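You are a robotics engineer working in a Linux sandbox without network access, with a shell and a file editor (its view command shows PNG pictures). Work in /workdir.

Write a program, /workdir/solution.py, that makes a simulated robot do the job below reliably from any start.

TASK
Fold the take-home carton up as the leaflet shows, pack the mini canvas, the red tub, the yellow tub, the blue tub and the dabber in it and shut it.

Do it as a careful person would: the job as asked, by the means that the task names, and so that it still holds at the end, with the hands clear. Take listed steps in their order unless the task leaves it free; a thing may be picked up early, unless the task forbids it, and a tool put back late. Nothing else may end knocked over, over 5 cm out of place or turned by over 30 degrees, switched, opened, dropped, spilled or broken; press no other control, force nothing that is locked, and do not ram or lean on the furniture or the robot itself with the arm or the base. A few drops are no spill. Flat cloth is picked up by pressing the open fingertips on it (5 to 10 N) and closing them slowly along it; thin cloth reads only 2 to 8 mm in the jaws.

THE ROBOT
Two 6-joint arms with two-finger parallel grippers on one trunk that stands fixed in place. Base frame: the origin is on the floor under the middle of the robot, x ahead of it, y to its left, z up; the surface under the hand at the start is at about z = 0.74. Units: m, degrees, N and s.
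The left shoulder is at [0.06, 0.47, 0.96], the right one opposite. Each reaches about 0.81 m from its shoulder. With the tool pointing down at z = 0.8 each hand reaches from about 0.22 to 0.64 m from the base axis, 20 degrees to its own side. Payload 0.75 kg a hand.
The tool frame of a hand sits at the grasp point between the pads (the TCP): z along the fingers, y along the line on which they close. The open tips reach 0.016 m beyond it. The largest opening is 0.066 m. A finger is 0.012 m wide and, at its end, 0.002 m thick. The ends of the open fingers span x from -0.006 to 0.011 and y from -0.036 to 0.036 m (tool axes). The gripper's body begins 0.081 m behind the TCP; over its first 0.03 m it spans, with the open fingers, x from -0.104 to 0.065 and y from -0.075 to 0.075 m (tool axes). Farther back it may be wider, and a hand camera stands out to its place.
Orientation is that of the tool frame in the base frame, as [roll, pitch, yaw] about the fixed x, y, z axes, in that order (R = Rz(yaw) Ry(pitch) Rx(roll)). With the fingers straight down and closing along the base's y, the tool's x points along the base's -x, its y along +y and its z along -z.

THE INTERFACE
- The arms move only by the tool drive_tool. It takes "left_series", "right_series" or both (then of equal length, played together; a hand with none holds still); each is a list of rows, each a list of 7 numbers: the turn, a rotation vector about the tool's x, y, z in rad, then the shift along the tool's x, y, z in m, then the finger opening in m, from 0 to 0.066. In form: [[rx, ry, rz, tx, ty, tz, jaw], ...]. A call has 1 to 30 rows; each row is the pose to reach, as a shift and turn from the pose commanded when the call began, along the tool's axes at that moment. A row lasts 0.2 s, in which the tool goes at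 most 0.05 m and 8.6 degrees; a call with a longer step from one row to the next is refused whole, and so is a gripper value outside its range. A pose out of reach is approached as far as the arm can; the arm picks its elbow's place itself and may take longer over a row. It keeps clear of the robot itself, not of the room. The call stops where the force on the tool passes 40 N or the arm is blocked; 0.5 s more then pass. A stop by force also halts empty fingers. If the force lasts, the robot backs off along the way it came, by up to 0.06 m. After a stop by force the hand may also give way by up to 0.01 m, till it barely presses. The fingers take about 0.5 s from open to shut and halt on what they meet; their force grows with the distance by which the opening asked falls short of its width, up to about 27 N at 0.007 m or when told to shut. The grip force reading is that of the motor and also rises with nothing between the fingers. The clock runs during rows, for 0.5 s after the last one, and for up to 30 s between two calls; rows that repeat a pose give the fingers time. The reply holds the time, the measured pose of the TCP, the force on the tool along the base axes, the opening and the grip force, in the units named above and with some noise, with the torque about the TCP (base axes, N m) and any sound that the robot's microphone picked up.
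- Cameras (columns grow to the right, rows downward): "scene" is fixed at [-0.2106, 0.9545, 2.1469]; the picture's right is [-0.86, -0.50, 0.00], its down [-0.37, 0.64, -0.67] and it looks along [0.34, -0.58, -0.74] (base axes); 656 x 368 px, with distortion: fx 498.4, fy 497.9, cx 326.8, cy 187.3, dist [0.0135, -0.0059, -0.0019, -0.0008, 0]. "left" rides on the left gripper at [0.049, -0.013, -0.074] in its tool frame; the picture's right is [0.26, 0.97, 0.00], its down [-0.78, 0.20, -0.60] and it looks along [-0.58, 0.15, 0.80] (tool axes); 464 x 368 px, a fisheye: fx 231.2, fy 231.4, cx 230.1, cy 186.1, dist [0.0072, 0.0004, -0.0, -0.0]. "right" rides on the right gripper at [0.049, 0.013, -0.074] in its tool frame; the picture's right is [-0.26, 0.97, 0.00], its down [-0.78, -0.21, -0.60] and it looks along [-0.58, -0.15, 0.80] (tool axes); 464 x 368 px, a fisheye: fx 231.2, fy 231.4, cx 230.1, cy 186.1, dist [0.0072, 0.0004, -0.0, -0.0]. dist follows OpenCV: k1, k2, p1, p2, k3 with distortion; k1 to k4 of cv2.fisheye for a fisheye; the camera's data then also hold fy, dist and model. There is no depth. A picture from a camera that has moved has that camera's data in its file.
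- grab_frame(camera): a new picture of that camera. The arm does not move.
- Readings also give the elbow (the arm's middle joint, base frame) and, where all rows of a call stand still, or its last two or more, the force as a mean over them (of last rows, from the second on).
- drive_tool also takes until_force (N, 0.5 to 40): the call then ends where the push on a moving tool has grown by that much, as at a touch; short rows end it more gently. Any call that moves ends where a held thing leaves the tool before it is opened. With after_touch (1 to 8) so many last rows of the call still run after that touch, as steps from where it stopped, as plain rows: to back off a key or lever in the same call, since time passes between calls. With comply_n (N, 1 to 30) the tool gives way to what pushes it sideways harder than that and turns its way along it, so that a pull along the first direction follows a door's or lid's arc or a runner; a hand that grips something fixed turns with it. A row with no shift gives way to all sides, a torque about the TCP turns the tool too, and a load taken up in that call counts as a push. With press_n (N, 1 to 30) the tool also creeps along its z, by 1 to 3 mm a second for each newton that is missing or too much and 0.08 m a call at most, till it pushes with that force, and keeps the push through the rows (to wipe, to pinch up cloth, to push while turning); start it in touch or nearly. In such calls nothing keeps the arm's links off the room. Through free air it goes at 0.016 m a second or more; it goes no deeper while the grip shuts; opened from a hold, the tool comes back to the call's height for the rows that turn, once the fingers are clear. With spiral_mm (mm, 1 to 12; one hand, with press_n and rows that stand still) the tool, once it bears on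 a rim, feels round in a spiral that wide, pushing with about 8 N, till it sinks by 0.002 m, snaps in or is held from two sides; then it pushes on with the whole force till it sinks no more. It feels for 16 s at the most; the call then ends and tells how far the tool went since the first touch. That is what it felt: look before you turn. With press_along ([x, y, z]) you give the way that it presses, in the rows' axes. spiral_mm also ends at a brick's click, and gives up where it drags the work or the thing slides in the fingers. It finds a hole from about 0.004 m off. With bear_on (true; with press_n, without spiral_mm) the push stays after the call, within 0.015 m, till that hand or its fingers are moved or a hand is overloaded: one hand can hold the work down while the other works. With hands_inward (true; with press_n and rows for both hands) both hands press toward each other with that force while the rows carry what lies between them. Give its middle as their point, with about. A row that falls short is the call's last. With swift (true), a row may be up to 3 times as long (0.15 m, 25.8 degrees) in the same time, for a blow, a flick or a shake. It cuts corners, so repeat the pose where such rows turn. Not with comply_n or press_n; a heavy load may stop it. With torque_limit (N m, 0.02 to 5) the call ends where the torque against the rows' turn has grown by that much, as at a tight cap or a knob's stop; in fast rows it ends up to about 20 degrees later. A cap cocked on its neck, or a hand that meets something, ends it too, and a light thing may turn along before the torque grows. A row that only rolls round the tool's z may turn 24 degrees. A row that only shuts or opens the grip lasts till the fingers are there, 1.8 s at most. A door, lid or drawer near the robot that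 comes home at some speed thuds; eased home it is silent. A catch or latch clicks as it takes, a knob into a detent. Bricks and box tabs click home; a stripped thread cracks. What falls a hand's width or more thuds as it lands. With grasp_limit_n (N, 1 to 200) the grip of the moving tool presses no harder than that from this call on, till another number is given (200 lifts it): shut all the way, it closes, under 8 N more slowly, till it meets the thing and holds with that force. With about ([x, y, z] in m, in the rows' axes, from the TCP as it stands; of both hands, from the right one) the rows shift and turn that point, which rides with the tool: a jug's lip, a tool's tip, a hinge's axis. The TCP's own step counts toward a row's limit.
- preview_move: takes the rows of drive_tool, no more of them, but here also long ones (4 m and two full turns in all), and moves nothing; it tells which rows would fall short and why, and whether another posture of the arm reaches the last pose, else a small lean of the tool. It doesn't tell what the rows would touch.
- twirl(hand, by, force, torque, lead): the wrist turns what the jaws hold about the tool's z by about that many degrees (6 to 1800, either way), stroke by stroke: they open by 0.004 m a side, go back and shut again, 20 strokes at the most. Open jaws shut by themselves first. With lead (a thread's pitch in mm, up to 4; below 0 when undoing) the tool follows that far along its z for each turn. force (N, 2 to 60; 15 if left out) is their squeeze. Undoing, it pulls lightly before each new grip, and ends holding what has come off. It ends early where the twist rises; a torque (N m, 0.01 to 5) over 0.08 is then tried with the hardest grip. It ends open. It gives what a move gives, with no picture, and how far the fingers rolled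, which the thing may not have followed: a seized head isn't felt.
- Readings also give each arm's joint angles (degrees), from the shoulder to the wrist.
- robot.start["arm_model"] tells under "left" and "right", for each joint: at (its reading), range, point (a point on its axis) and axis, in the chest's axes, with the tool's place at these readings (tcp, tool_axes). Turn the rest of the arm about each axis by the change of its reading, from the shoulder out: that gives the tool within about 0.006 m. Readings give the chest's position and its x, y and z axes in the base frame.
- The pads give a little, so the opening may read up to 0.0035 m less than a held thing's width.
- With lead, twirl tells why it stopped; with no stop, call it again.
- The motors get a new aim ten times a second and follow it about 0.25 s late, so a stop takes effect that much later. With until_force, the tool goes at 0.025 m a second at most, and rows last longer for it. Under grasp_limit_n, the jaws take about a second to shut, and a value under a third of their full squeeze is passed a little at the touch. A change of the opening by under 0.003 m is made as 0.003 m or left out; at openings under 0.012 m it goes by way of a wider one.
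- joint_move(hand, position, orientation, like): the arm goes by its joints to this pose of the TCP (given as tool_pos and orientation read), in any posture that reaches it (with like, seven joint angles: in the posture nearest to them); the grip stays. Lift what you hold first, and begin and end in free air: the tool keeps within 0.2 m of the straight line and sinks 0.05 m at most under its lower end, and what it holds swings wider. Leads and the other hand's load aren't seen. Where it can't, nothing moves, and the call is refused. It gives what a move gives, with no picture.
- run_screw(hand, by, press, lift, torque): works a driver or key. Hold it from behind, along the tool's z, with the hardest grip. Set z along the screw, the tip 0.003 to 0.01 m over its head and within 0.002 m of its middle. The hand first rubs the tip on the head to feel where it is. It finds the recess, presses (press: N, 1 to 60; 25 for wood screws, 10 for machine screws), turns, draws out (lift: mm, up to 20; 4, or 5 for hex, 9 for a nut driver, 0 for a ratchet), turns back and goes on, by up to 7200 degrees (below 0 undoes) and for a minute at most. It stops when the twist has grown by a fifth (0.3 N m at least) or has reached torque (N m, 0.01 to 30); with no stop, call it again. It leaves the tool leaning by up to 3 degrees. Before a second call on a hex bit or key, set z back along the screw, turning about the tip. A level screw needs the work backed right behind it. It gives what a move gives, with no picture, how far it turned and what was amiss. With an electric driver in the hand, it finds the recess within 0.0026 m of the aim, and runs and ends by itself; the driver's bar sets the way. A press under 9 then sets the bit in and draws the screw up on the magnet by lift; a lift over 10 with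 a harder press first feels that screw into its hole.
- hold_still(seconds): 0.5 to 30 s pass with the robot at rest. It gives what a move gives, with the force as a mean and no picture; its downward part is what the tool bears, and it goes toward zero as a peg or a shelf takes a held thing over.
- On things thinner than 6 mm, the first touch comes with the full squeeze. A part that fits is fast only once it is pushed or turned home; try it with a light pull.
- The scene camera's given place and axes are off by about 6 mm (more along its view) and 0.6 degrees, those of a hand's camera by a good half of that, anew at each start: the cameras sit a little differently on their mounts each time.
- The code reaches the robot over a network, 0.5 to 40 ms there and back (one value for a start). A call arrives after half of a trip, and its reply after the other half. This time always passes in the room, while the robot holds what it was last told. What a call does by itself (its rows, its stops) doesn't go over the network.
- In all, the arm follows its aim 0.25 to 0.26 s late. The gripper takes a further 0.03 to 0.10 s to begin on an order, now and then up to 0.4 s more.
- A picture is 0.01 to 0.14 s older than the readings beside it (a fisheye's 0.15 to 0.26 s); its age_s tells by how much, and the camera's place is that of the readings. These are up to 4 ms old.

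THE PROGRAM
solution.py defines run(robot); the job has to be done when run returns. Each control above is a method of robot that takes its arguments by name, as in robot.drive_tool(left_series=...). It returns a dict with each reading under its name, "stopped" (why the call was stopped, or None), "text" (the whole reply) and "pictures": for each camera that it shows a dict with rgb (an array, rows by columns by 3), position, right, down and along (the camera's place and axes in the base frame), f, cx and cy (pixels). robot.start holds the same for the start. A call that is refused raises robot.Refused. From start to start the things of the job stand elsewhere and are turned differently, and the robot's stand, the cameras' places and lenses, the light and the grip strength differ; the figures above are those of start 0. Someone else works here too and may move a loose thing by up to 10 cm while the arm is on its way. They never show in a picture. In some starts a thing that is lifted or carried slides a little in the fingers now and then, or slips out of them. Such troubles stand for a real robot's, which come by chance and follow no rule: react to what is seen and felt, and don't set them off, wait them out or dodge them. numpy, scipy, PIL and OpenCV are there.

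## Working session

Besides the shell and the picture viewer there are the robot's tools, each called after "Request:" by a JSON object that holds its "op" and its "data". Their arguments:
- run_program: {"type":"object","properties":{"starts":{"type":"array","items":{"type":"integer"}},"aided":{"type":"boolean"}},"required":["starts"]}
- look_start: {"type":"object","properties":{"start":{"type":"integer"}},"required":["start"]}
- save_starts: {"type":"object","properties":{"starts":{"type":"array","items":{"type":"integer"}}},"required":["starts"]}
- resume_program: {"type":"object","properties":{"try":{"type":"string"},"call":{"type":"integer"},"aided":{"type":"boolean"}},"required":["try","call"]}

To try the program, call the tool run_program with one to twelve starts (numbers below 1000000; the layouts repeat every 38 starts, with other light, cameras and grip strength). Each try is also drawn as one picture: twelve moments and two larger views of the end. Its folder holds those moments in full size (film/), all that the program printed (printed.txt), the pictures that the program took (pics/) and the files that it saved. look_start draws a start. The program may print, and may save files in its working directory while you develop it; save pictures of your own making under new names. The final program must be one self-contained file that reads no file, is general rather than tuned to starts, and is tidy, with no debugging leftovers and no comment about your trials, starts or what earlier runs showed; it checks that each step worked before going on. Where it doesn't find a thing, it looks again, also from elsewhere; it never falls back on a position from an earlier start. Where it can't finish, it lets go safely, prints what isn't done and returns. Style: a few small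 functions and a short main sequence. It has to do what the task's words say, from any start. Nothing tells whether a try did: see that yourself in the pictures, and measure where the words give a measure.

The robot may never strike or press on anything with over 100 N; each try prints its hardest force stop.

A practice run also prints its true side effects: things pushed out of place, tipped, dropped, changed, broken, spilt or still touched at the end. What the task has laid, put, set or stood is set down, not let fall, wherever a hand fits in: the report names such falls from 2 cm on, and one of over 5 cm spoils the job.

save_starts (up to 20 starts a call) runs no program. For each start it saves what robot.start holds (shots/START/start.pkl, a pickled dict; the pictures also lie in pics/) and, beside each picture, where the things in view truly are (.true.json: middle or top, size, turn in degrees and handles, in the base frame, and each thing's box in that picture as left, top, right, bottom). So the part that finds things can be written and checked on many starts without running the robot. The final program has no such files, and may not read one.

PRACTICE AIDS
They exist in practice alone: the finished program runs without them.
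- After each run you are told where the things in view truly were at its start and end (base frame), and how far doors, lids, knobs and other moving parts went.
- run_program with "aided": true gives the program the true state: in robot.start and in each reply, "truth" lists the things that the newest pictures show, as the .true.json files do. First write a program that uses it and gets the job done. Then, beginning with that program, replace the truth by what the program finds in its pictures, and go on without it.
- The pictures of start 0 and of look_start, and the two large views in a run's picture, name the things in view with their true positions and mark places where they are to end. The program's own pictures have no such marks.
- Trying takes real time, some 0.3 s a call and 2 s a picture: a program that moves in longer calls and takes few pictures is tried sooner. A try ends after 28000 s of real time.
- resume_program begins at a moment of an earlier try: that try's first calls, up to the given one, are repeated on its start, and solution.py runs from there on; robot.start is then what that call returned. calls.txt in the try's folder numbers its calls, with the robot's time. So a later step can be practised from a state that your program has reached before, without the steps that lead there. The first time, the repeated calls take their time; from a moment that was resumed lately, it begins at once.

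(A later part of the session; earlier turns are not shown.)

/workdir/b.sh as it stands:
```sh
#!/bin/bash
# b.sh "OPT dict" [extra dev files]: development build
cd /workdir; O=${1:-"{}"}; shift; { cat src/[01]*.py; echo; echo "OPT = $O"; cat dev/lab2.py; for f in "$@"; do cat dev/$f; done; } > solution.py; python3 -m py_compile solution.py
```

```bash
cd /workdir; cat src/11_job.py; cat dev/lab2.py
```

```text
# ---------------------------------------------------------------- The job

GOOD, MOVE_COST, HOPELESS = 4, 2.5, -14

# For each flap the hand that folds it. Then, for lifting it and for laying it over: places along the crease for that hand,
# places for the other hand, and how far inside the crease that one holds.
FLAPS = dict(side=('right', ([-15], [-15, 0, 15], 134), ([-45, -60, -25], [40, 20, 60], 114)),
             wing=('left', ([220], [205, 190], 132), ([280, 295, 260], [195, 215, 175], 108)),
             flap=('left', ([0], [0, -20, 20], 145), ([0], [0], 145)),
             front=('right', ([0], [0, -20, 20], 140), ([-30, -45, -10], [55, 35, 75], 120)))


def stand(rig, name):
    """The next action toward standing a flap up."""
    hand, *places = FLAPS[name.rstrip('LR')]
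    action, (alongs, *hold) = (lay, places[1]) if rig.angle(name) > 38 else (lift, places[0])
    return action(rig, name, hand, alongs, (name, *hold))


def turn_in(rig, name):
    return fold_ear(rig, name, 'right' if name.startswith('fear') else 'left')


def make_front(rig, name):
    wall, lip = rig.angle(name), rig.angle('top', 'inner')
    if wall + lip < 36:
        return stand(rig, name)
    return crease_lip(rig) if lip < 42 - 6 * rig.tried['crease_lip'] else roll_front(rig)


def make_back(rig, name):
    return lift_lid(rig) if rig.angle(name, 'lid') < 5 and rig.tried['lift_lid'] < 2 + rig.tried['raise_back'] else raise_back(rig)


def rolled(rig, name): return min(258, rig.angle(name, 'top', 'inner')) + 5 * min(1, rig.clicks)
def lifted(rig, name): return rig.angle(name, 'lid')
def packed(rig, name): return name in rig.things and in_carton(rig, rig.things[name])
def closed(rig, name): return min(rig.angle('back', name) - 90, rig.angle('back') + 4, rig.angle('flap') + 50)


# A step takes actions till its progress reaches aim, or after some repeats least. It is taken up again if its progress
# falls below keep before its stage is over. home is where the carton best lies for it.
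Step = collections.namedtuple('Step', 'what name action progress aim least keep home')
STAGES = [[*(Step('the sides', name, stand, Rig.angle, 76, 70, 60, (0.39, -0.11, 5)) for name in ('sideR', 'sideL')),
           *(Step('the ears', name, turn_in, Rig.angle, 60, 55, 45, (0.385, -0.07, 6)) for name in ('fearR', 'fearL')),
           *(Step('the ears', name, turn_in, Rig.angle, 84, 76, 0, (0.385, -0.07, 6)) for name in ('bearR', 'bearL')),
           Step('the front wall', 'front', make_front, rolled, 262, 257, 0, (0.4, -0.08, 0))],
          [*(Step('the wings', name, stand, Rig.angle, 88, 85, 80, (0.39, -0.135, -1)) for name in ('wingR', 'wingL')),
           Step('the flap', 'flap', stand, Rig.angle, 55, 50, 40, (0.39, -0.135, -1)),
           *(Step('the back wall', name, turn_in, Rig.angle, 80, 74, 70, (0.385, -0.085, 0)) for name in ('bearR', 'bearL'))],
          [Step('the back wall', 'back', make_back, lifted, 34, 28, 0, (0.385, -0.085, 0))],
          [Step('the ' + name, name, pack, packed, 1, 1, 1, (0.385, -0.085, 0)) for name in PLACES],
          [Step('the lid', 'lid', shut, closed, 85, 83, 0, (0.385, -0.085, 0))]]


def survey(rig):
    """Finds the blank, the table's edge and the boards."""
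    views = views_from(rig, STATIONS[1]) + views_from(rig, STATIONS[0])
    for hand, camera in rig.camera.items():
        camera.tint = table_tint([view for view in views if view.hand == hand])
    T = find(views[:2], carton_shape({}), np.array([0.43, -0.1, TABLE_Z]), 0.2, range(-48, 49, 4), 0.005)[1]
    rig.belief = rig.belief.placed(T)
    if not rig.adopt(views, [rig.belief]):
        recover(rig)
    rig.near_edge, rig.far_edge = table_edge(views), max(rig.far_edge, rig.belief.points()[:, 0].max() + 0.01)
    for view in views[2:]:
        score, T = find([view], [('board', BOARD)], [0.48, 0, TABLE_Z] + 0.41 * OUTWARD[view.hand], 0.22, range(0, 180, 6), 0.004)
        print(f' board {score:.2f}', T[:2, 3].round(3), round(yaw_of(T)), 'edge', round(rig.near_edge, 3)) #dev
        rig.boards += [T] * int(score > 0.25)


def suspected(rig, T):
    """The states in which the last action may have left a carton that lies at about T."""
    loose = rig.belief.placed(T, 0.008).guessing(rig.belief.angles(), 2.5).guessing(rig.locked, 1.5)
    return [loose.guessing(outcome) for outcome in (*filter(None, rig.outcomes), {})]


def recover(rig):
    """Gets both hands clear, and finds the carton again from one station after another."""
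    rig.retreat()
    for station in STATIONS[1:] + STATIONS[:1]:
        try:
            views, was = views_from(rig, station), rig.belief.carton()
        except Upset:
            rig.retreat()
            continue
        T = find(views, carton_shape(rig.belief.angles()), was[:3, 3], 0.15, yaw_of(was) + np.arange(-48, 49, 4), 0.005)[1]
        if rig.adopt(views, suspected(rig, was) + suspected(rig, T)):
            return
    raise GaveUp("the carton can't be made out")


def review(rig):
    """Lifts the hands off the carton and looks at what has become of it."""
    for hand in sorted(HANDS, key=lambda hand: norm(rig.arm[hand].push)):
        rig.withdraw([hand])
    views = rig.views(HANDS)
    if not rig.adopt(views, suspected(rig, rig.belief.carton())):
        raise Upset('the carton does not look as expected')
    before = rig.belief.angles() #dev
    rig.belief = rig.belief.mended(views, rig.locked)
    for n in HINGES: abs(before[n] - rig.angle(n)) > 6 and print('MENDED', n, round(before[n]), round(rig.angle(n)), rig.truth.get(n, {}).get('now')) #dev


def perform(rig, plan):
    rig.doing = plan.__name__
    try:
        next(plan, None)
        if rig.outcomes:
            review(rig)
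    except Upset as why:
        print('UPSET', rig.robot.n, why) #dev
        recover(rig)
    rig.report() #dev
    rig.tried[rig.doing] += 1
    rig.outcomes = []


def rating(rig, plan):
    rig.doing = plan.__name__
    return next(plan)


def move_carton(rig, target):
    return (carry if max(rig.angle('sideL'), rig.angle('sideR')) > 55 else slide)(rig, target)


def better_place(rig, step, score):
    """A place near the step's home where its next action would go clearly better than here, if there is one.
    Where room is short, the card may nudge a board."""
    real, here = rig.belief, rig.belief.carton()
    card, home = apply(inv(here), real.points()[::5]), np.array([max(step.home[0], rig.near_edge + 0.09), *step.home[1:]])
    def at(cell): return on_table(*home + np.multiply(cell, [0.02, 0.02, 10]))
    def fits(T): return T[0, 3] > rig.near_edge + 0.05 and apply(T, card)[:, 0].max() < rig.far_edge
    def crowding(T): return max(0, 6 - min(rig.off_boards(apply(between(here, T, t), card)) for t in (0.6, 1))) / 5

    prices = {cell: crowding(at(cell)) for cell in itertools.product(range(-2, 4), range(-5, 6), range(-3, 4)) if fits(at(cell))}
    cells, values, best = [cell for cell in prices if prices[cell] < 4.5], {}, (0, 0, 0)
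    while cells and len(values) < (10 if max(score, values.get(best, score)) > -1 else 30) and values.get(best, -np.inf) < GOOD:
        cell = min(cells, key=lambda cell: norm(np.subtract(cell, best)) + 0.3 * norm(cell) + 0.4 * prices[cell])
        cells.remove(cell)
        rig.belief = real.placed(at(cell))
        value, rig.belief = rating(rig, step.action(rig, step.name)) - prices[cell], real
        values[cell] = min(value, rating(rig, move_carton(rig, at(cell))) + GOOD) if value > score + MOVE_COST else value
        best = max(values, key=values.get)
    print(f' here {score:.1f};', *(f'{cell} {value:.1f}'.replace(', ', ',') for cell, value in values.items())) #dev
    return at(best) if values.get(best, -np.inf) > score + MOVE_COST else None


def attempt(rig, step):
    """Takes a step's next action, after moving the carton if the arms can't do it well where it lies."""
    for may_move in (True, True, False):
        mark(rig, step) #dev
        plan = step.action(rig, step.name)
        score = rating(rig, plan)
        target = better_place(rig, step, score) if may_move and score < GOOD - MOVE_COST else None
        if target is None:
            break
        move = move_carton(rig, target)
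        rating(rig, move)
        print('MOVE', move.__name__, target[:2, 3].round(3), round(yaw_of(target))) #dev
        perform(rig, move)
    if score < HOPELESS:
        raise GaveUp(f'the hands have no way to get at {step.what}')
    print('ACT', step.name, plan.__name__, round(score, 1)) #dev
    perform(rig, plan)


def work_through(rig, stage):
    """Works at the first step of a stage that is not done, or has come undone, till none is left."""
    tried = collections.defaultdict(collections.Counter)
    while True:
        step = next((step for step in stage if step.progress(rig, step.name) < rig.bars.get(step, step.aim)), None)
        rig.bars.update({done: done.keep for done in stage[:stage.index(step) if step else None]})
        if step is None:
            return
        rig.tried = tried[step]
        if rig.tried['attempts'] >= 20:
            raise GaveUp(f'{step.what} failed time after time')
        rig.tried['attempts'] += 1
        attempt(rig, step)
        rig.bars[step] = np.interp(rig.tried[rig.doing], [1, 3], [step.aim, step.least])


def stand_back(rig):
    """Puts back whatever is still held, and parks the hands."""
    try:
        for hand, arm in rig.arm.items():
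            if arm.load:
                rig.travel({hand: raised(arm.load.taken_at, 50)})
                set_down(rig, hand, arm.load.taken_at)
        rig.withdraw()
        rig.travel({})
    except Upset:
        rig.retreat()


def run(robot):
    rig = Rig(robot)
    try:
        survey(rig)
        for stage in STAGES:
            work_through(rig, stage)
            rig.locked = TRAY
    except (GaveUp, Upset) as why:
        to_do = (step.what for stage in STAGES for step in stage if rig.bars.get(step) != step.keep)
        print(f'Stopped: {why}. Not done:', ', '.join(dict.fromkeys(to_do)))
    stand_back(rig)


# ================================================================ development harness
import builtins, pickle, traceback
np.set_printoptions(suppress=True, linewidth=200)
SIM = globals().get('SIM'); OPT = globals().get('OPT', {})
if not SIM:
    _LOG = open('log.txt', 'w')
    def print(*a): builtins.print(*a, file=_LOG); _LOG.flush()
NICE = {'left side':'sideL','right side':'sideR','left front ear':'fearL','right front ear':'fearR','left back ear':'bearL','right back ear':'bearR','front wall':'front','wall top':'top','inner wall':'inner','back wall':'back','lid':'lid','lid flap':'flap','left lid wing':'wingL','right lid wing':'wingR'}
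VIEW = dict(az=-100, el=15, width=.45)
def _bel(b): return {k: v for k, v in b.__dict__.items() if k not in ('debug', 'views')}
def _revive(cls, d): o = cls.__new__(cls); o.__dict__.update(d); return o
class Counted:
    def __init__(s, robot, n=0): s._r = robot; s.n = n; s.start = robot.start; s.Refused = robot.Refused; s.rig = None; s.states = {}; s.clock = 0
    def __getattr__(s, name):
        def call(**kw):
            s.n += 1; r = getattr(s._r, name)(**kw); s.clock = r.get('clock', s.clock)
            if s.rig: s.rig.note(r)
            if name == 'grab_frame' and s.rig: s.rig.seen.update(s.rig.fresh)
            return r
        return call
class Lab(Rig):
    def __init__(s, robot):
        s.truth = {}; s.fresh = set(); s.seen = set(); s.said = {}; s.moan = None; s.step = 0; s.last_fit = ''; super().__init__(robot); s.note(robot.start); robot.rig = s
    def note(s, r):
        if r.get('truth'): s.fresh = set()
        for t in r.get('truth') or []:
            n = t['name'].replace('take-home ', '').replace('carton ', ''); n = NICE.get(n, n); s.truth[n] = t; s.fresh.add(n)
    def take(s, r):
        super().take(r)
        extra = [l for l in r['text'].split('\n') if l and not l.startswith(('left_', 'right_', 'clock', 'chest', 'stops so far', 'left joints', 'right joints'))]
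        if extra or r['stopped']:
            m = ' '.join(extra or [r['stopped']]).replace(', approached as far as the arm can', '').replace('(the readings are from after the stop)', '').replace('the commanded pose is now the measured one', '')[:170]; key = ''.join(c for c in m if c.isalpha())
            if key != s.moan: print('   !!', s.robot.n, m)
            s.moan = key
        if SIM and SIM.hits: print('   !! hits', s.robot.n, SIM.hits); SIM.hits = {}
    def views(s, hands):
        s.seen = set(); return super().views(hands)
    def keep(s, views, beliefs, tag):
        if SIM: return OPT.get('looks') and SIM.frames.extend(cv2.resize(v.rgb, OPT['view']['size']) for v in views)
        pics = [dict(cam=v.hand, jpg=cv2.imencode('.png', v.rgb)[1], read=v.read, q=v.q, gap=s.arm[v.hand].gap, camera=v.camera.__dict__) for v in views]
        pickle.dump(dict(n=s.robot.n, tag=tag, doing=s.doing, pics=pics, beliefs=[_bel(b) for b in beliefs], truth={n: s.truth[n] for n in s.seen}), open('log.pkl', 'ab'))
    def really(s, name, view):
        s.keep([view], [s.belief], name); t = s.truth.get(name) if name in s.seen else None
        return f"true {t['centre']} {t['yaw']}" if t else ''
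    def errors(s, b):
        out = {n: b.angles()[n] - s.truth[n]['now'] for n in HINGES if n in s.seen}
        if 'carton' in s.seen:
            t = s.truth['carton']; C = b.carton(); out.update(mm=1000 * norm(C[:2, 3] - t['centre'][:2]), yaw=yaw_of(C) - t['yaw'])
        return out
    def told(s, views, beliefs, best):
        s.keep(views, beliefs, 'look'); e = s.errors(best)
        print(f" see {s.robot.n} {''.join(v.hand[0] for v in views)} {best.share:.2f} {best.fits}", ' '.join(f'{n}{v:+.0f}' for n, v in e.items() if abs(v) > (3.5 if n != 'mm' else 7)))
        if best.share > .5:
            wrong = {n: s.truth[n]['now'] for n in HINGES if abs(e.get(n, 0)) > 20}
            if wrong or e.get('mm', 0) > 25: print('WRONG', s.robot.n, {n: round(v) for n, v in e.items() if abs(v) > 20})
            if wrong and OPT.get('mend'): best.__dict__.update({k: v for k, v in best.guessing(wrong, 3).__dict__.items() if k in 'xP'})
    def report(s):
        a = s.belief.angles(); C = s.belief.carton(); was = s.__dict__.setdefault('reported', {}); out = []
        for n in HINGES:
            t = s.truth.get(n, {}).get('now', np.nan) if n in s.seen else np.nan
            if abs(a[n] - was.get(n, 0)) > 4 or abs(a[n] - t) > 6: out.append(f'{n}={a[n]:.0f}({t:.0f})'); was[n] = a[n]
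        print(f'  -> {s.robot.n} t={s.robot.clock:.0f}', C[:2, 3].round(3), round(yaw_of(C)), *out)
    def state(s, tag, *hands, view=None, both=0):
        if not OPT.get('log', 1): return
        C = s.belief.carton(); out = f' #{s.robot.n} {tag}'
        for h in hands:
            a = s.arm[h]
            if h != hands[0] and not both: out += f' | hold {norm(a.force):.0f}'; continue
            out += f" | {h[0]} {(apply(inv(C) @ s.tool(h), TIP) * 1000).round(0)} e{(C[:3, :3].T @ (a.read - a.goal)[:3, 3] * 1000).round(0)} F{(C[:3, :3].T @ a.force).round(0)} gap {a.gap * 1000:.1f}/{a.grip:.0f}"
        new = {n: s.truth[n]['now'] for n in HINGES if n in s.fresh and abs(s.truth[n]['now'] - s.said.get(n, 0)) > 1.6}; s.said.update(new)
        t = s.truth.get('carton'); out += ' | ' + ' '.join(f'{n}={v:.0f}' for n, v in new.items()) + (f" | {t['centre']} {t['yaw']} {t['tilt']}" if t else '')
        print(out.replace('. ', ' ').replace('.]', ']').replace('  ', ' ').replace('[ ', '['))
        if SIM and OPT.get('touch'): print('      ', SIM.touch())
        if SIM and OPT.get('view'): SIM.view(**{**VIEW, **OPT['view']}, tag=tag)
def mark(g, step):
    late = not isinstance(step, str) and g.robot.clock > OPT.get('until', 1e9)
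    if not isinstance(step, str): g.step = [any(x is step for x in st) for st in STAGES].index(True); step = step.name
    if OPT.get('upto') == step or late: raise KeyboardInterrupt
    print(f'== mark {g.robot.n} {step}')
    d = {k: v for k, v in g.__dict__.items() if k not in ('robot', 'arm', 'belief', 'camera', 'bars')}
    d['done'] = [(x.what, x.name) for x, v in g.bars.items() if v == x.keep]
    d.update(arm={h: dict(a.__dict__, load=a.load and tuple(a.load)) for h, a in g.arm.items()}, camera={h: c.__dict__ for h, c in g.camera.items()}, belief=_bel(g.belief))
    if SIM: return pickle.dump((SIM.state(), pickle.dumps(d)), open(f"/workdir/scratch/marks/{OPT.get('id', 'a')}{g.robot.n}.pkl", 'wb'))
    g.robot.states[g.robot.n] = pickle.dumps(d); pickle.dump(g.robot.states, open('states.pkl', 'wb'))
def _rig(r):
    st = globals().get('RESUME')
    if not st: return Lab(r)
    d = pickle.loads(st[1]); g = _revive(Lab, d); g.arm = {h: _revive(Arm, dict(a, load=a['load'] and Load(*a['load']))) for h, a in d['arm'].items()}
    g.camera = {h: _revive(Camera, c) for h, c in d['camera'].items()}; g.belief = _revive(Belief, dict(d['belief'], views=None)); g.robot = r; r.rig = g; r.n = st[0]
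    g.bars = {x: x.keep for st in STAGES for x in st if (x.what, x.name) in d.get('done', [])}
    return g
def run(robot):
    g = _rig(Counted(robot))
    try:
        if 'main' in globals(): main(g)
        else:
            if not globals().get('RESUME'):
                if SIM and OPT.get('first'):
                    g.step = [any(x.name == OPT['first'] for x in st) for st in STAGES].index(True); setup(g)
                    g.bars = {x: -99 for x in itertools.takewhile(lambda x: x.name != OPT['first'], STAGES[g.step])}
                else: survey(g)
            for k, stage in list(enumerate(STAGES))[g.step:]:
                if k: g.locked = TRAY
                if k == 3 and OPT.get('nopack'): continue
                work_through(g, [x for x in stage if g.bars.get(x) != -99]); print('DONE', k, round(g.robot.clock))
            print('FINISHED')
    except KeyboardInterrupt: mark(g, 'end'); return g
    except (GaveUp, Upset) as why: print('GAVEUP', why)
    except Exception: print('ERROR', traceback.format_exc())
    mark(g, 'end'); stand_back(g)
    if not SIM: g.robot.grab_frame(camera='scene')
    return g
def setup(g):
    t = g.truth['carton']; g.belief = g.belief.placed(on_table(*t['centre'][:2], t['yaw']), .003, 1).guessing({n: g.truth[n]['now'] for n in HINGES}, 2); g.near_edge = SIM.P['edge']
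    g.boards = [on_table(x, y, yaw + 90) for x, y, yaw in SIM.P['boards'] or []]
    views = views_from(g, STATIONS[1])
    for hand, camera in g.camera.items(): camera.tint = table_tint([view for view in views if view.hand == hand])
    g.adopt(views, [g.belief])
```

```bash
cd /workdir; cp -r src old/src_043; ./b.sh "dict(log=1,until=1150)"; wc -l solution.py
```

```text
1904 solution.py
```

Request:
{"op": "run_program", "data": {"starts": [0,1,2,3,4,5,7,8,11,13,14,16], "aided": true}}

```text
start 0: the program ran to its end; ended at 1165 s after 925 calls; force stops 1, the hardest at 40 N; side effects: none; picture: runs/043_start0/film.png
truly, at the start (base frame, m): take-home carton middle [0.484, -0.184, 0.741], turned 19.0 degrees; mini canvas middle [0.512, -0.541, 0.754], turned -134.0 degrees; take-home carton inside top [0.483, -0.182, 0.743], turned 19.0 degrees; red tub middle [0.449, 0.401, 0.756], turned -155.0 degrees; yellow tub middle [0.479, 0.336, 0.756], turned -115.0 degrees; blue tub middle [0.51, 0.27, 0.756], turned -75.0 degrees; dabber middle [0.433, -0.458, 0.754], turned -44.0 degrees; take-home carton left side middle [0.374, -0.221, 0.741], turned to 0.0 degrees (shut 90.0, open 0.0); take-home carton left front ear middle [0.413, -0.337, 0.741], turned to -0.0 degrees (shut 90.0, open 0.0); take-home carton front wall middle [0.522, -0.298, 0.741], turned to -0.0 degrees (shut 90.0, open 0.0); take-home carton left lid wing middle [0.307, 0.01, 0.741], turned to 0.0 degrees (shut 90.0, open 0.0); take-home carton wall top middle [0.531, -0.324, 0.741], turned to -0.0 degrees (shut 90.0, open 0.0); take-home carton left back ear middle [0.336, -0.107, 0.741], turned to 0.0 degrees (shut 90.0, open 0.0); take-home carton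 inner wall middle [0.539, -0.35, 0.741], turned to 0.0 degrees (shut 90.0, open 0.0); take-home carton lid flap middle [0.373, 0.145, 0.741], turned to 0.0 degrees (shut 90.0, open 0.0); take-home carton lid middle [0.408, 0.04, 0.741], turned to 0.0 degrees (shut 90.0, open 0.0)
truly, at the end (base frame, m): take-home carton middle [0.381, -0.08, 0.741], turned 2.0 degrees; take-home carton inside top [0.381, -0.078, 0.743], turned 2.0 degrees; take-home carton wall top middle [0.384, -0.173, 0.79], turned to 83.2 degrees (shut 90.0, open 0.0); take-home carton front wall middle [0.384, -0.176, 0.766], turned to 89.4 degrees (shut 90.0, open 0.0); take-home carton inner wall middle [0.384, -0.169, 0.767], turned to 95.9 degrees (shut 90.0, open 0.0); tub board middle [0.49, 0.332, 0.749], turned -155.0 degrees; canvas board middle [0.469, -0.5, 0.749], turned -134.0 degrees; take-home carton left side middle [0.289, -0.083, 0.766], turned to 89.6 degrees (shut 90.0, open 0.0); take-home carton left lid wing middle [0.297, -0.078, 0.767], turned to 98.8 degrees (shut 90.0, open 0.0); take-home carton lid middle [0.381, -0.073, 0.786], turned to 94.5 degrees (shut 90.0, open 0.0); take-home carton right side middle [0.472, -0.076, 0.766], turned to 89.6 degrees (shut 90.0, open 0.0); take-home carton left back ear middle [0.313, 0.011, 0.766], turned to 89.7 degrees (shut 90.0, open 0.0); take-home carton back wall middle [0.377, 0.018, 0.766], turned to 87.6 degrees (shut 90.0, open 0.0)
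truly, parts that move: take-home carton left side turns from 90 (shut) to 0 (open) degrees: 0 at the start, 0 to 146.1 on the way, 89.6 at the end; take-home carton left front ear turns from 90 (shut) to 0 (open) degrees: -0 at the start, -27.3 to 144.6 on the way, 89.6 at the end; take-home carton front wall turns from 90 (shut) to 0 (open) degrees: -0 at the start, -0 to 93.8 on the way, 89.4 at the end; take-home carton left lid wing turns from 90 (shut) to 0 (open) degrees: 0 at the start, 0 to 172 on the way, 98.8 at the end; take-home carton wall top turns from 90 (shut) to 0 (open) degrees: -0 at the start, -0 to 103.9 on the way, 83.2 at the end; take-home carton left back ear turns from 90 (shut) to 0 (open) degrees: 0 at the start, -27.3 to 172 on the way, 89.7 at the end; take-home carton inner wall turns from 90 (shut) to 0 (open) degrees: 0 at the start, -4.6 to 107.7 on the way, 95.9 at the end; take-home carton lid flap turns from 90 (shut) to 0 (open) degrees: 0 at the start, 0 to 125.6 on the way, 85.3 at the end

start 1: the program ran to its end; ended at 1160 s after 918 calls; force stops 2, the hardest at 40 N; side effects: none; picture: runs/043_start1/film.png
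truly, at the start (base frame, m): take-home carton middle [0.439, -0.062, 0.741], turned 16.0 degrees; mini canvas middle [0.466, -0.38, 0.754], turned 76.0 degrees; take-home carton inside top [0.439, -0.06, 0.743], turned 16.0 degrees; red tub middle [0.318, 0.373, 0.756], turned -61.0 degrees; yellow tub middle [0.381, 0.409, 0.756], turned -21.0 degrees; blue tub middle [0.443, 0.444, 0.756], turned 19.0 degrees; dabber middle [0.576, -0.412, 0.754], turned 166.0 degrees; take-home carton left front ear middle [0.361, -0.211, 0.741], turned to -0.0 degrees (shut 90.0, open 0.0); take-home carton front wall middle [0.472, -0.178, 0.741], turned to -0.0 degrees (shut 90.0, open 0.0); take-home carton left side middle [0.328, -0.093, 0.741], turned to 0.0 degrees (shut 90.0, open 0.0); take-home carton wall top middle [0.479, -0.204, 0.741], turned to -0.0 degrees (shut 90.0, open 0.0); take-home carton inner wall middle [0.486, -0.23, 0.741], turned to 0.0 degrees (shut 90.0, open 0.0); take-home carton left lid wing middle [0.273, 0.141, 0.741], turned to 0.0 degrees (shut 90.0, open 0.0); take-home carton lid middle [0.376, 0.166, 0.741], turned to 0.0 degrees (shut 90.0, open 0.0); take-home carton left back ear middle [0.296, 0.023, 0.741], turned to 0.0 degrees (shut 90.0, open 0.0); take-home carton back wall middle [0.407, 0.055, 0.741], turned to -0.0 degrees (shut 90.0, open 0.0)
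truly, at the end (base frame, m): take-home carton middle [0.391, -0.085, 0.741], turned -2.0 degrees; mini canvas middle [0.369, -0.108, 0.751], turned -180.0 degrees; take-home carton inside top [0.391, -0.084, 0.743], turned -2.0 degrees; red tub middle [0.382, -0.064, 0.753], turned 173.0 degrees; yellow tub middle [0.349, -0.023, 0.753], turned -105.0 degrees; blue tub middle [0.416, -0.027, 0.753], turned -10.0 degrees; dabber middle [0.439, -0.108, 0.751], turned -92.0 degrees; take-home carton right side middle [0.483, -0.088, 0.766], turned to 88.8 degrees (shut 90.0, open 0.0); take-home carton wall top middle [0.389, -0.179, 0.79], turned to 82.9 degrees (shut 90.0, open 0.0); take-home carton right front ear middle [0.451, -0.181, 0.766], turned to 89.6 degrees (shut 90.0, open 0.0); take-home carton inner wall middle [0.389, -0.175, 0.767], turned to 96.2 degrees (shut 90.0, open 0.0); take-home carton front wall middle [0.388, -0.182, 0.766], turned to 89.4 degrees (shut 90.0, open 0.0); take-home carton right back ear middle [0.459, 0.003, 0.766], turned to 95.4 degrees (shut 90.0, open 0.0); take-home carton left side middle [0.3, -0.083, 0.766], turned to 89.0 degrees (shut 90.0, open 0.0); take-home carton lid flap middle [0.4, 0.195, 0.895], turned to 66.6 degrees (shut 90.0, open 0.0); take-home carton back wall middle [0.395, 0.031, 0.755], turned to 33.7 degrees (shut 90.0, open 0.0)
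truly, parts that move: take-home carton left front ear turns from 90 (shut) to 0 (open) degrees: -0 at the start, -20.4 to 143.3 on the way, 89.6 at the end; take-home carton front wall turns from 90 (shut) to 0 (open) degrees: -0 at the start, -0 to 94.5 on the way, 89.4 at the end; take-home carton left side turns from 90 (shut) to 0 (open) degrees: 0 at the start, 0 to 143.6 on the way, 89 at the end; take-home carton wall top turns from 90 (shut) to 0 (open) degrees: -0 at the start, -0.1 to 108.1 on the way, 82.9 at the end; take-home carton inner wall turns from 90 (shut) to 0 (open) degrees: 0 at the start, -1.5 to 108.9 on the way, 96.2 at the end; take-home carton left lid wing turns from 90 (shut) to 0 (open) degrees: 0 at the start, 0 to 172 on the way, 99.8 at the end; take-home carton lid turns from 90 (shut) to 0 (open) degrees: 0 at the start, -0.2 to 15.9 on the way, 2.3 at the end; take-home carton left back ear turns from 90 (shut) to 0 (open) degrees: 0 at the start, -20.3 to 172 on the way, 95.9 at the end

start 2: the program ran to its end; ended at 924 s after 735 calls; force stops 0; side effects: none; picture: runs/043_start2/film.png
truly, at the start (base frame, m): take-home carton middle [0.442, -0.051, 0.741], turned -16.0 degrees; mini canvas middle [0.51, -0.366, 0.754], turned 70.0 degrees; take-home carton inside top [0.443, -0.049, 0.743], turned -16.0 degrees; red tub middle [0.523, 0.503, 0.756], turned 144.0 degrees; yellow tub middle [0.481, 0.445, 0.756], turned -176.0 degrees; blue tub middle [0.438, 0.387, 0.756], turned -136.0 degrees; dabber middle [0.617, -0.409, 0.754], turned 160.0 degrees; take-home carton left front ear middle [0.298, -0.137, 0.741], turned to -0.0 degrees (shut 90.0, open 0.0); take-home carton left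 side middle [0.331, -0.019, 0.741], turned to 0.0 degrees (shut 90.0, open 0.0); take-home carton front wall middle [0.409, -0.167, 0.741], turned to -0.0 degrees (shut 90.0, open 0.0); take-home carton wall top middle [0.402, -0.193, 0.741], turned to -0.0 degrees (shut 90.0, open 0.0); take-home carton inner wall middle [0.394, -0.219, 0.741], turned to 0.0 degrees (shut 90.0, open 0.0); take-home carton left back ear middle [0.364, 0.096, 0.741], turned to 0.0 degrees (shut 90.0, open 0.0); take-home carton left lid wing middle [0.406, 0.208, 0.741], turned to 0.0 degrees (shut 90.0, open 0.0); take-home carton back wall middle [0.475, 0.065, 0.741], turned to -0.0 degrees (shut 90.0, open 0.0); take-home carton right front ear middle [0.52, -0.2, 0.741], turned to -0.0 degrees (shut 90.0, open 0.0)
truly, at the end (base frame, m): take-home carton middle [0.401, -0.079, 0.741], turned 2.0 degrees; take-home carton inside top [0.401, -0.077, 0.743], turned 2.0 degrees; take-home carton wall top middle [0.404, -0.173, 0.79], turned to 87.9 degrees (shut 90.0, open 0.0); take-home carton front wall middle [0.404, -0.176, 0.766], turned to 89.4 degrees (shut 90.0, open 0.0); take-home carton lid flap middle [0.404, -0.164, 0.771], turned to 87.4 degrees (shut 90.0, open 0.0); take-home carton inner wall middle [0.404, -0.169, 0.766], turned to 91.2 degrees (shut 90.0, open 0.0); tub board middle [0.482, 0.434, 0.749], turned 144.0 degrees; canvas board middle [0.566, -0.387, 0.749], turned 70.0 degrees; take-home carton left lid wing middle [0.317, -0.078, 0.772], turned to 99.6 degrees (shut 90.0, open 0.0); take-home carton left side middle [0.309, -0.082, 0.766], turned to 89.1 degrees (shut 90.0, open 0.0); take-home carton lid middle [0.401, -0.072, 0.79], turned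 to 92.2 degrees (shut 90.0, open 0.0); take-home carton right side middle [0.493, -0.076, 0.766], turned to 89.1 degrees (shut 90.0, open 0.0); take-home carton left back ear middle [0.333, 0.012, 0.766], turned to 89.4 degrees (shut 90.0, open 0.0); take-home carton back wall middle [0.398, 0.019, 0.766], turned to 87.4 degrees (shut 90.0, open 0.0)
truly, parts that move: take-home carton left front ear turns from 90 (shut) to 0 (open) degrees: -0 at the start, -17.1 to 139.7 on the way, 89.6 at the end; take-home carton left side turns from 90 (shut) to 0 (open) degrees: 0 at the start, 0 to 142.4 on the way, 89.1 at the end; take-home carton front wall turns from 90 (shut) to 0 (open) degrees: -0 at the start, -0 to 93.1 on the way, 89.4 at the end; take-home carton wall top turns from 90 (shut) to 0 (open) degrees: -0 at the start, -0 to 104 on the way, 87.9 at the end; take-home carton inner wall turns from 90 (shut) to 0 (open) degrees: 0 at the start, 0 to 108.5 on the way, 91.2 at the end; take-home carton left back ear turns from 90 (shut) to 0 (open) degrees: 0 at the start, -17.1 to 172 on the way, 89.4 at the end; take-home carton left lid wing turns from 90 (shut) to 0 (open) degrees: 0 at the start, 0 to 172 on the way, 99.6 at the end; take-home carton back wall turns from 90 (shut) to 0 (open) degrees: -0 at the start, -0.8 to 90.8 on the way, 87.4 at the end

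start 3: the program ran to its end; ended at 1155 s after 924 calls; force stops 2, the hardest at 47 N; side effects: none; picture: runs/043_start3/film.png
truly, at the start (base frame, m): take-home carton middle [0.48, -0.109, 0.741], turned -6.0 degrees; mini canvas middle [0.686, -0.398, 0.754], turned -26.0 degrees; take-home carton inside top [0.48, -0.108, 0.743], turned -6.0 degrees; red tub middle [0.441, 0.325, 0.756], turned -79.0 degrees; yellow tub middle [0.511, 0.338, 0.756], turned -39.0 degrees; blue tub middle [0.582, 0.352, 0.756], turned 1.0 degrees; dabber middle [0.632, -0.499, 0.754], turned 64.0 degrees; take-home carton left lid wing middle [0.401, 0.14, 0.741], turned to 0.0 degrees (shut 90.0, open 0.0); take-home carton left front ear middle [0.351, -0.218, 0.741], turned to -0.0 degrees (shut 90.0, open 0.0); take-home carton front wall middle [0.466, -0.229, 0.741], turned to -0.0 degrees (shut 90.0, open 0.0); take-home carton wall top middle [0.463, -0.257, 0.741], turned to -0.0 degrees (shut 90.0, open 0.0); take-home carton left back ear middle [0.378, 0.023, 0.741], turned to 0.0 degrees (shut 90.0, open 0.0); take-home carton inner wall middle [0.46, -0.283, 0.741], turned to 0.0 degrees (shut 90.0, open 0.0); take-home carton left side middle [0.365, -0.097, 0.741], turned to -0.0 degrees (shut 90.0, open 0.0); take-home carton lid middle [0.506, 0.126, 0.741], turned to 0.0 degrees (shut 90.0, open 0.0); take-home carton back wall middle [0.493, 0.011, 0.741], turned to -0.0 degrees (shut 90.0, open 0.0)
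truly, at the end (base frame, m): take-home carton middle [0.413, 0.095, 0.741], turned 14.0 degrees; mini canvas middle [0.395, 0.034, 0.751], turned 15.0 degrees; take-home carton inside top [0.413, 0.097, 0.743], turned 14.0 degrees; red tub middle [0.403, 0.085, 0.753], turned -177.0 degrees; yellow tub middle [0.365, 0.118, 0.753], turned -73.0 degrees; blue tub middle [0.428, 0.126, 0.753], turned -14.0 degrees; dabber middle [0.467, 0.069, 0.751], turned 103.0 degrees; take-home carton lid middle [0.389, 0.19, 0.867], turned to 55.4 degrees (shut 90.0, open 0.0); take-home carton left lid wing middle [0.312, 0.151, 0.864], turned to 98.0 degrees (shut 90.0, open 0.0); take-home carton lid flap middle [0.4, 0.148, 0.967], turned to 28.2 degrees (shut 90.0, open 0.0); take-home carton back wall middle [0.386, 0.203, 0.761], turned to 52.7 degrees (shut 90.0, open 0.0); take-home carton right lid wing middle [0.475, 0.192, 0.864], turned to 99.9 degrees (shut 90.0, open 0.0); take-home carton left back ear middle [0.327, 0.17, 0.766], turned to 88.3 degrees (shut 90.0, open 0.0); take-home carton right back ear middle [0.453, 0.202, 0.765], turned to 89.9 degrees (shut 90.0, open 0.0); tub board middle [0.518, 0.348, 0.749], turned -79.0 degrees; take-home carton left side middle [0.324, 0.073, 0.766], turned to 88.9 degrees (shut 90.0, open 0.0)
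truly, parts that move: take-home carton left lid wing turns from 90 (shut) to 0 (open) degrees: 0 at the start, -0.5 to 172 on the way, 98 at the end; take-home carton left front ear turns from 90 (shut) to 0 (open) degrees: -0 at the start, -24.6 to 137.7 on the way, 89.6 at the end; take-home carton front wall turns from 90 (shut) to 0 (open) degrees: -0 at the start, -0.6 to 91.8 on the way, 89.4 at the end; take-home carton wall top turns from 90 (shut) to 0 (open) degrees: -0 at the start, -0.5 to 98.2 on the way, 85.5 at the end; take-home carton left back ear turns from 90 (shut) to 0 (open) degrees: 0 at the start, -24.6 to 172 on the way, 88.3 at the end; take-home carton inner wall turns from 90 (shut) to 0 (open) degrees: 0 at the start, -0.4 to 108.8 on the way, 93.6 at the end; take-home carton left side turns from 90 (shut) to 0 (open) degrees: -0 at the start, -1.3 to 145.2 on the way, 88.9 at the end; take-home carton lid turns from 90 (shut) to 0 (open) degrees: 0 at the start, -1 to 89.9 on the way, 55.4 at the end

start 4: the program ran to its end; ended at 1057 s after 796 calls; force stops 3, the hardest at 40 N; side effects: none; picture: runs/043_start4/film.png
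truly, at the start (base frame, m): take-home carton middle [0.394, -0.141, 0.741], turned -16.0 degrees; mini canvas middle [0.539, -0.444, 0.754], turned -99.0 degrees; take-home carton inside top [0.394, -0.139, 0.743], turned -16.0 degrees; red tub middle [0.461, 0.34, 0.756], turned 54.0 degrees; yellow tub middle [0.403, 0.383, 0.756], turned 94.0 degrees; blue tub middle [0.345, 0.425, 0.756], turned 134.0 degrees; dabber middle [0.426, -0.421, 0.754], turned -9.0 degrees; take-home carton left lid wing middle [0.358, 0.119, 0.741], turned to 0.0 degrees (shut 90.0, open 0.0); take-home carton left side middle [0.283, -0.109, 0.741], turned to 0.0 degrees (shut 90.0, open 0.0); take-home carton left back ear middle [0.316, 0.007, 0.741], turned to 0.0 degrees (shut 90.0, open 0.0); take-home carton lid middle [0.459, 0.087, 0.741], turned to 0.0 degrees (shut 90.0, open 0.0); take-home carton left front ear middle [0.249, -0.227, 0.741], turned to -0.0 degrees (shut 90.0, open 0.0); take-home carton front wall middle [0.361, -0.257, 0.741], turned to -0.0 degrees (shut 90.0, open 0.0); take-home carton back wall middle [0.427, -0.024, 0.741], turned to -0.0 degrees (shut 90.0, open 0.0); take-home carton lid flap middle [0.489, 0.193, 0.741], turned to 0.0 degrees (shut 90.0, open 0.0); take-home carton wall top middle [0.353, -0.283, 0.741], turned to -0.0 degrees (shut 90.0, open 0.0)
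truly, at the end (base frame, m): take-home carton middle [0.382, -0.088, 0.741], turned 1.0 degrees; take-home carton inside top [0.382, -0.086, 0.743], turned 1.0 degrees; tub board middle [0.392, 0.381, 0.749], turned 54.0 degrees; take-home carton wall top middle [0.384, -0.181, 0.789], turned to 91.8 degrees (shut 90.0, open 0.0); take-home carton left front ear middle [0.321, -0.182, 0.766], turned to 89.6 degrees (shut 90.0, open 0.0); take-home carton front wall middle [0.384, -0.184, 0.766], turned to 89.4 degrees (shut 90.0, open 0.0); take-home carton inner wall middle [0.384, -0.177, 0.766], turned to 87.5 degrees (shut 90.0, open 0.0); canvas board middle [0.49, -0.422, 0.749], turned -104.0 degrees; take-home carton left side middle [0.29, -0.09, 0.766], turned to 89.6 degrees (shut 90.0, open 0.0); take-home carton lid middle [0.381, -0.081, 0.786], turned to 94.4 degrees (shut 90.0, open 0.0); take-home carton left lid wing middle [0.298, -0.085, 0.767], turned to 99.2 degrees (shut 90.0, open 0.0); take-home carton right side middle [0.473, -0.086, 0.766], turned to 89.6 degrees (shut 90.0, open 0.0); take-home carton back wall middle [0.379, 0.01, 0.766], turned to 87.6 degrees (shut 90.0, open 0.0); take-home carton left back ear middle [0.315, 0.004, 0.766], turned to 89.5 degrees (shut 90.0, open 0.0)
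truly, parts that move: take-home carton left lid wing turns from 90 (shut) to 0 (open) degrees: 0 at the start, 0 to 172 on the way, 99.2 at the end; take-home carton left side turns from 90 (shut) to 0 (open) degrees: 0 at the start, 0 to 152.4 on the way, 89.6 at the end; take-home carton left back ear turns from 90 (shut) to 0 (open) degrees: 0 at the start, -46.9 to 172 on the way, 89.5 at the end; take-home carton lid turns from 90 (shut) to 0 (open) degrees: 0 at the start, -2.4 to 94.4 on the way, 94.4 at the end; take-home carton left front ear turns from 90 (shut) to 0 (open) degrees: -0 at the start, -50.9 to 137.9 on the way, 89.6 at the end; take-home carton front wall turns from 90 (shut) to 0 (open) degrees: -0 at the start, -0 to 93.4 on the way, 89.4 at the end; take-home carton back wall turns from 90 (shut) to 0 (open) degrees: -0 at the start, -0.3 to 90.8 on the way, 87.6 at the end; take-home carton lid flap turns from 90 (shut) to 0 (open) degrees: 0 at the start, 0 to 123.9 on the way, 85.1 at the end

start 5: the program ran to its end; ended at 1039 s after 810 calls; force stops 1, the hardest at 40 N; side effects: none; picture: runs/043_start5/film.png
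truly, at the start (base frame, m): take-home carton middle [0.474, -0.113, 0.741], turned 0.0 degrees; mini canvas middle [0.42, -0.383, 0.754], turned 2.0 degrees; take-home carton inside top [0.474, -0.111, 0.743], turned 0.0 degrees; red tub middle [0.386, 0.467, 0.756], turned 177.0 degrees; yellow tub middle [0.381, 0.395, 0.756], turned -143.0 degrees; blue tub middle [0.377, 0.324, 0.756], turned -103.0 degrees; dabber middle [0.42, -0.498, 0.754], turned 92.0 degrees; take-home carton left lid wing middle [0.37, 0.127, 0.741], turned to 0.0 degrees (shut 90.0, open 0.0); take-home carton left back ear middle [0.359, 0.008, 0.741], turned to 0.0 degrees (shut 90.0, open 0.0); take-home carton left front ear middle [0.357, -0.235, 0.741], turned to -0.0 degrees (shut 90.0, open 0.0); take-home carton lid middle [0.475, 0.123, 0.741], turned to 0.0 degrees (shut 90.0, open 0.0); take-home carton left side middle [0.358, -0.112, 0.741], turned to 0.0 degrees (shut 90.0, open 0.0); take-home carton front wall middle [0.473, -0.234, 0.741], turned to -0.0 degrees (shut 90.0, open 0.0); take-home carton wall top middle [0.472, -0.261, 0.741], turned to -0.0 degrees (shut 90.0, open 0.0); take-home carton back wall middle [0.475, 0.008, 0.741], turned to -0.0 degrees (shut 90.0, open 0.0); take-home carton lid flap middle [0.476, 0.234, 0.741], turned to 0.0 degrees (shut 90.0, open 0.0)
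truly, at the end (base frame, m): take-home carton middle [0.409, -0.073, 0.741], turned -10.0 degrees; take-home carton inside top [0.41, -0.071, 0.743], turned -10.0 degrees; tub board middle [0.399, 0.389, 0.749], turned 179.0 degrees; take-home carton wall top middle [0.393, -0.165, 0.79], turned to 82.4 degrees (shut 90.0, open 0.0); canvas board middle [0.425, -0.455, 0.749], turned -1.0 degrees; take-home carton front wall middle [0.392, -0.168, 0.766], turned to 89.5 degrees (shut 90.0, open 0.0); take-home carton inner wall middle [0.394, -0.161, 0.767], turned to 96.7 degrees (shut 90.0, open 0.0); take-home carton lid middle [0.411, -0.066, 0.786], turned to 94.5 degrees (shut 90.0, open 0.0); take-home carton left side middle [0.319, -0.057, 0.766], turned to 89.6 degrees (shut 90.0, open 0.0); take-home carton left lid wing middle [0.328, -0.054, 0.768], turned to 99.4 degrees (shut 90.0, open 0.0); take-home carton right side middle [0.499, -0.089, 0.766], turned to 90.7 degrees (shut 90.0, open 0.0); take-home carton left back ear middle [0.362, 0.03, 0.766], turned to 89.7 degrees (shut 90.0, open 0.0); take-home carton back wall middle [0.427, 0.023, 0.766], turned to 87.6 degrees (shut 90.0, open 0.0)
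truly, parts that move: take-home carton left lid wing turns from 90 (shut) to 0 (open) degrees: 0 at the start, 0 to 172 on the way, 99.4 at the end; take-home carton left back ear turns from 90 (shut) to 0 (open) degrees: 0 at the start, -22.5 to 172 on the way, 89.7 at the end; take-home carton left front ear turns from 90 (shut) to 0 (open) degrees: -0 at the start, -22.5 to 138.5 on the way, 89.6 at the end; take-home carton lid turns from 90 (shut) to 0 (open) degrees: 0 at the start, -2 to 94.5 on the way, 94.5 at the end; take-home carton left side turns from 90 (shut) to 0 (open) degrees: 0 at the start, -0.6 to 144.4 on the way, 89.6 at the end; take-home carton front wall turns from 90 (shut) to 0 (open) degrees: -0 at the start, -0 to 93.8 on the way, 89.5 at the end; take-home carton wall top turns from 90 (shut) to 0 (open) degrees: -0 at the start, -0 to 108.9 on the way, 82.4 at the end; take-home carton back wall turns from 90 (shut) to 0 (open) degrees: -0 at the start, -1.2 to 90.8 on the way, 87.6 at the end

start 7: the program ran to its end; ended at 1119 s after 880 calls; force stops 1, the hardest at 40 N; side effects: none; picture: runs/043_start7/film.png
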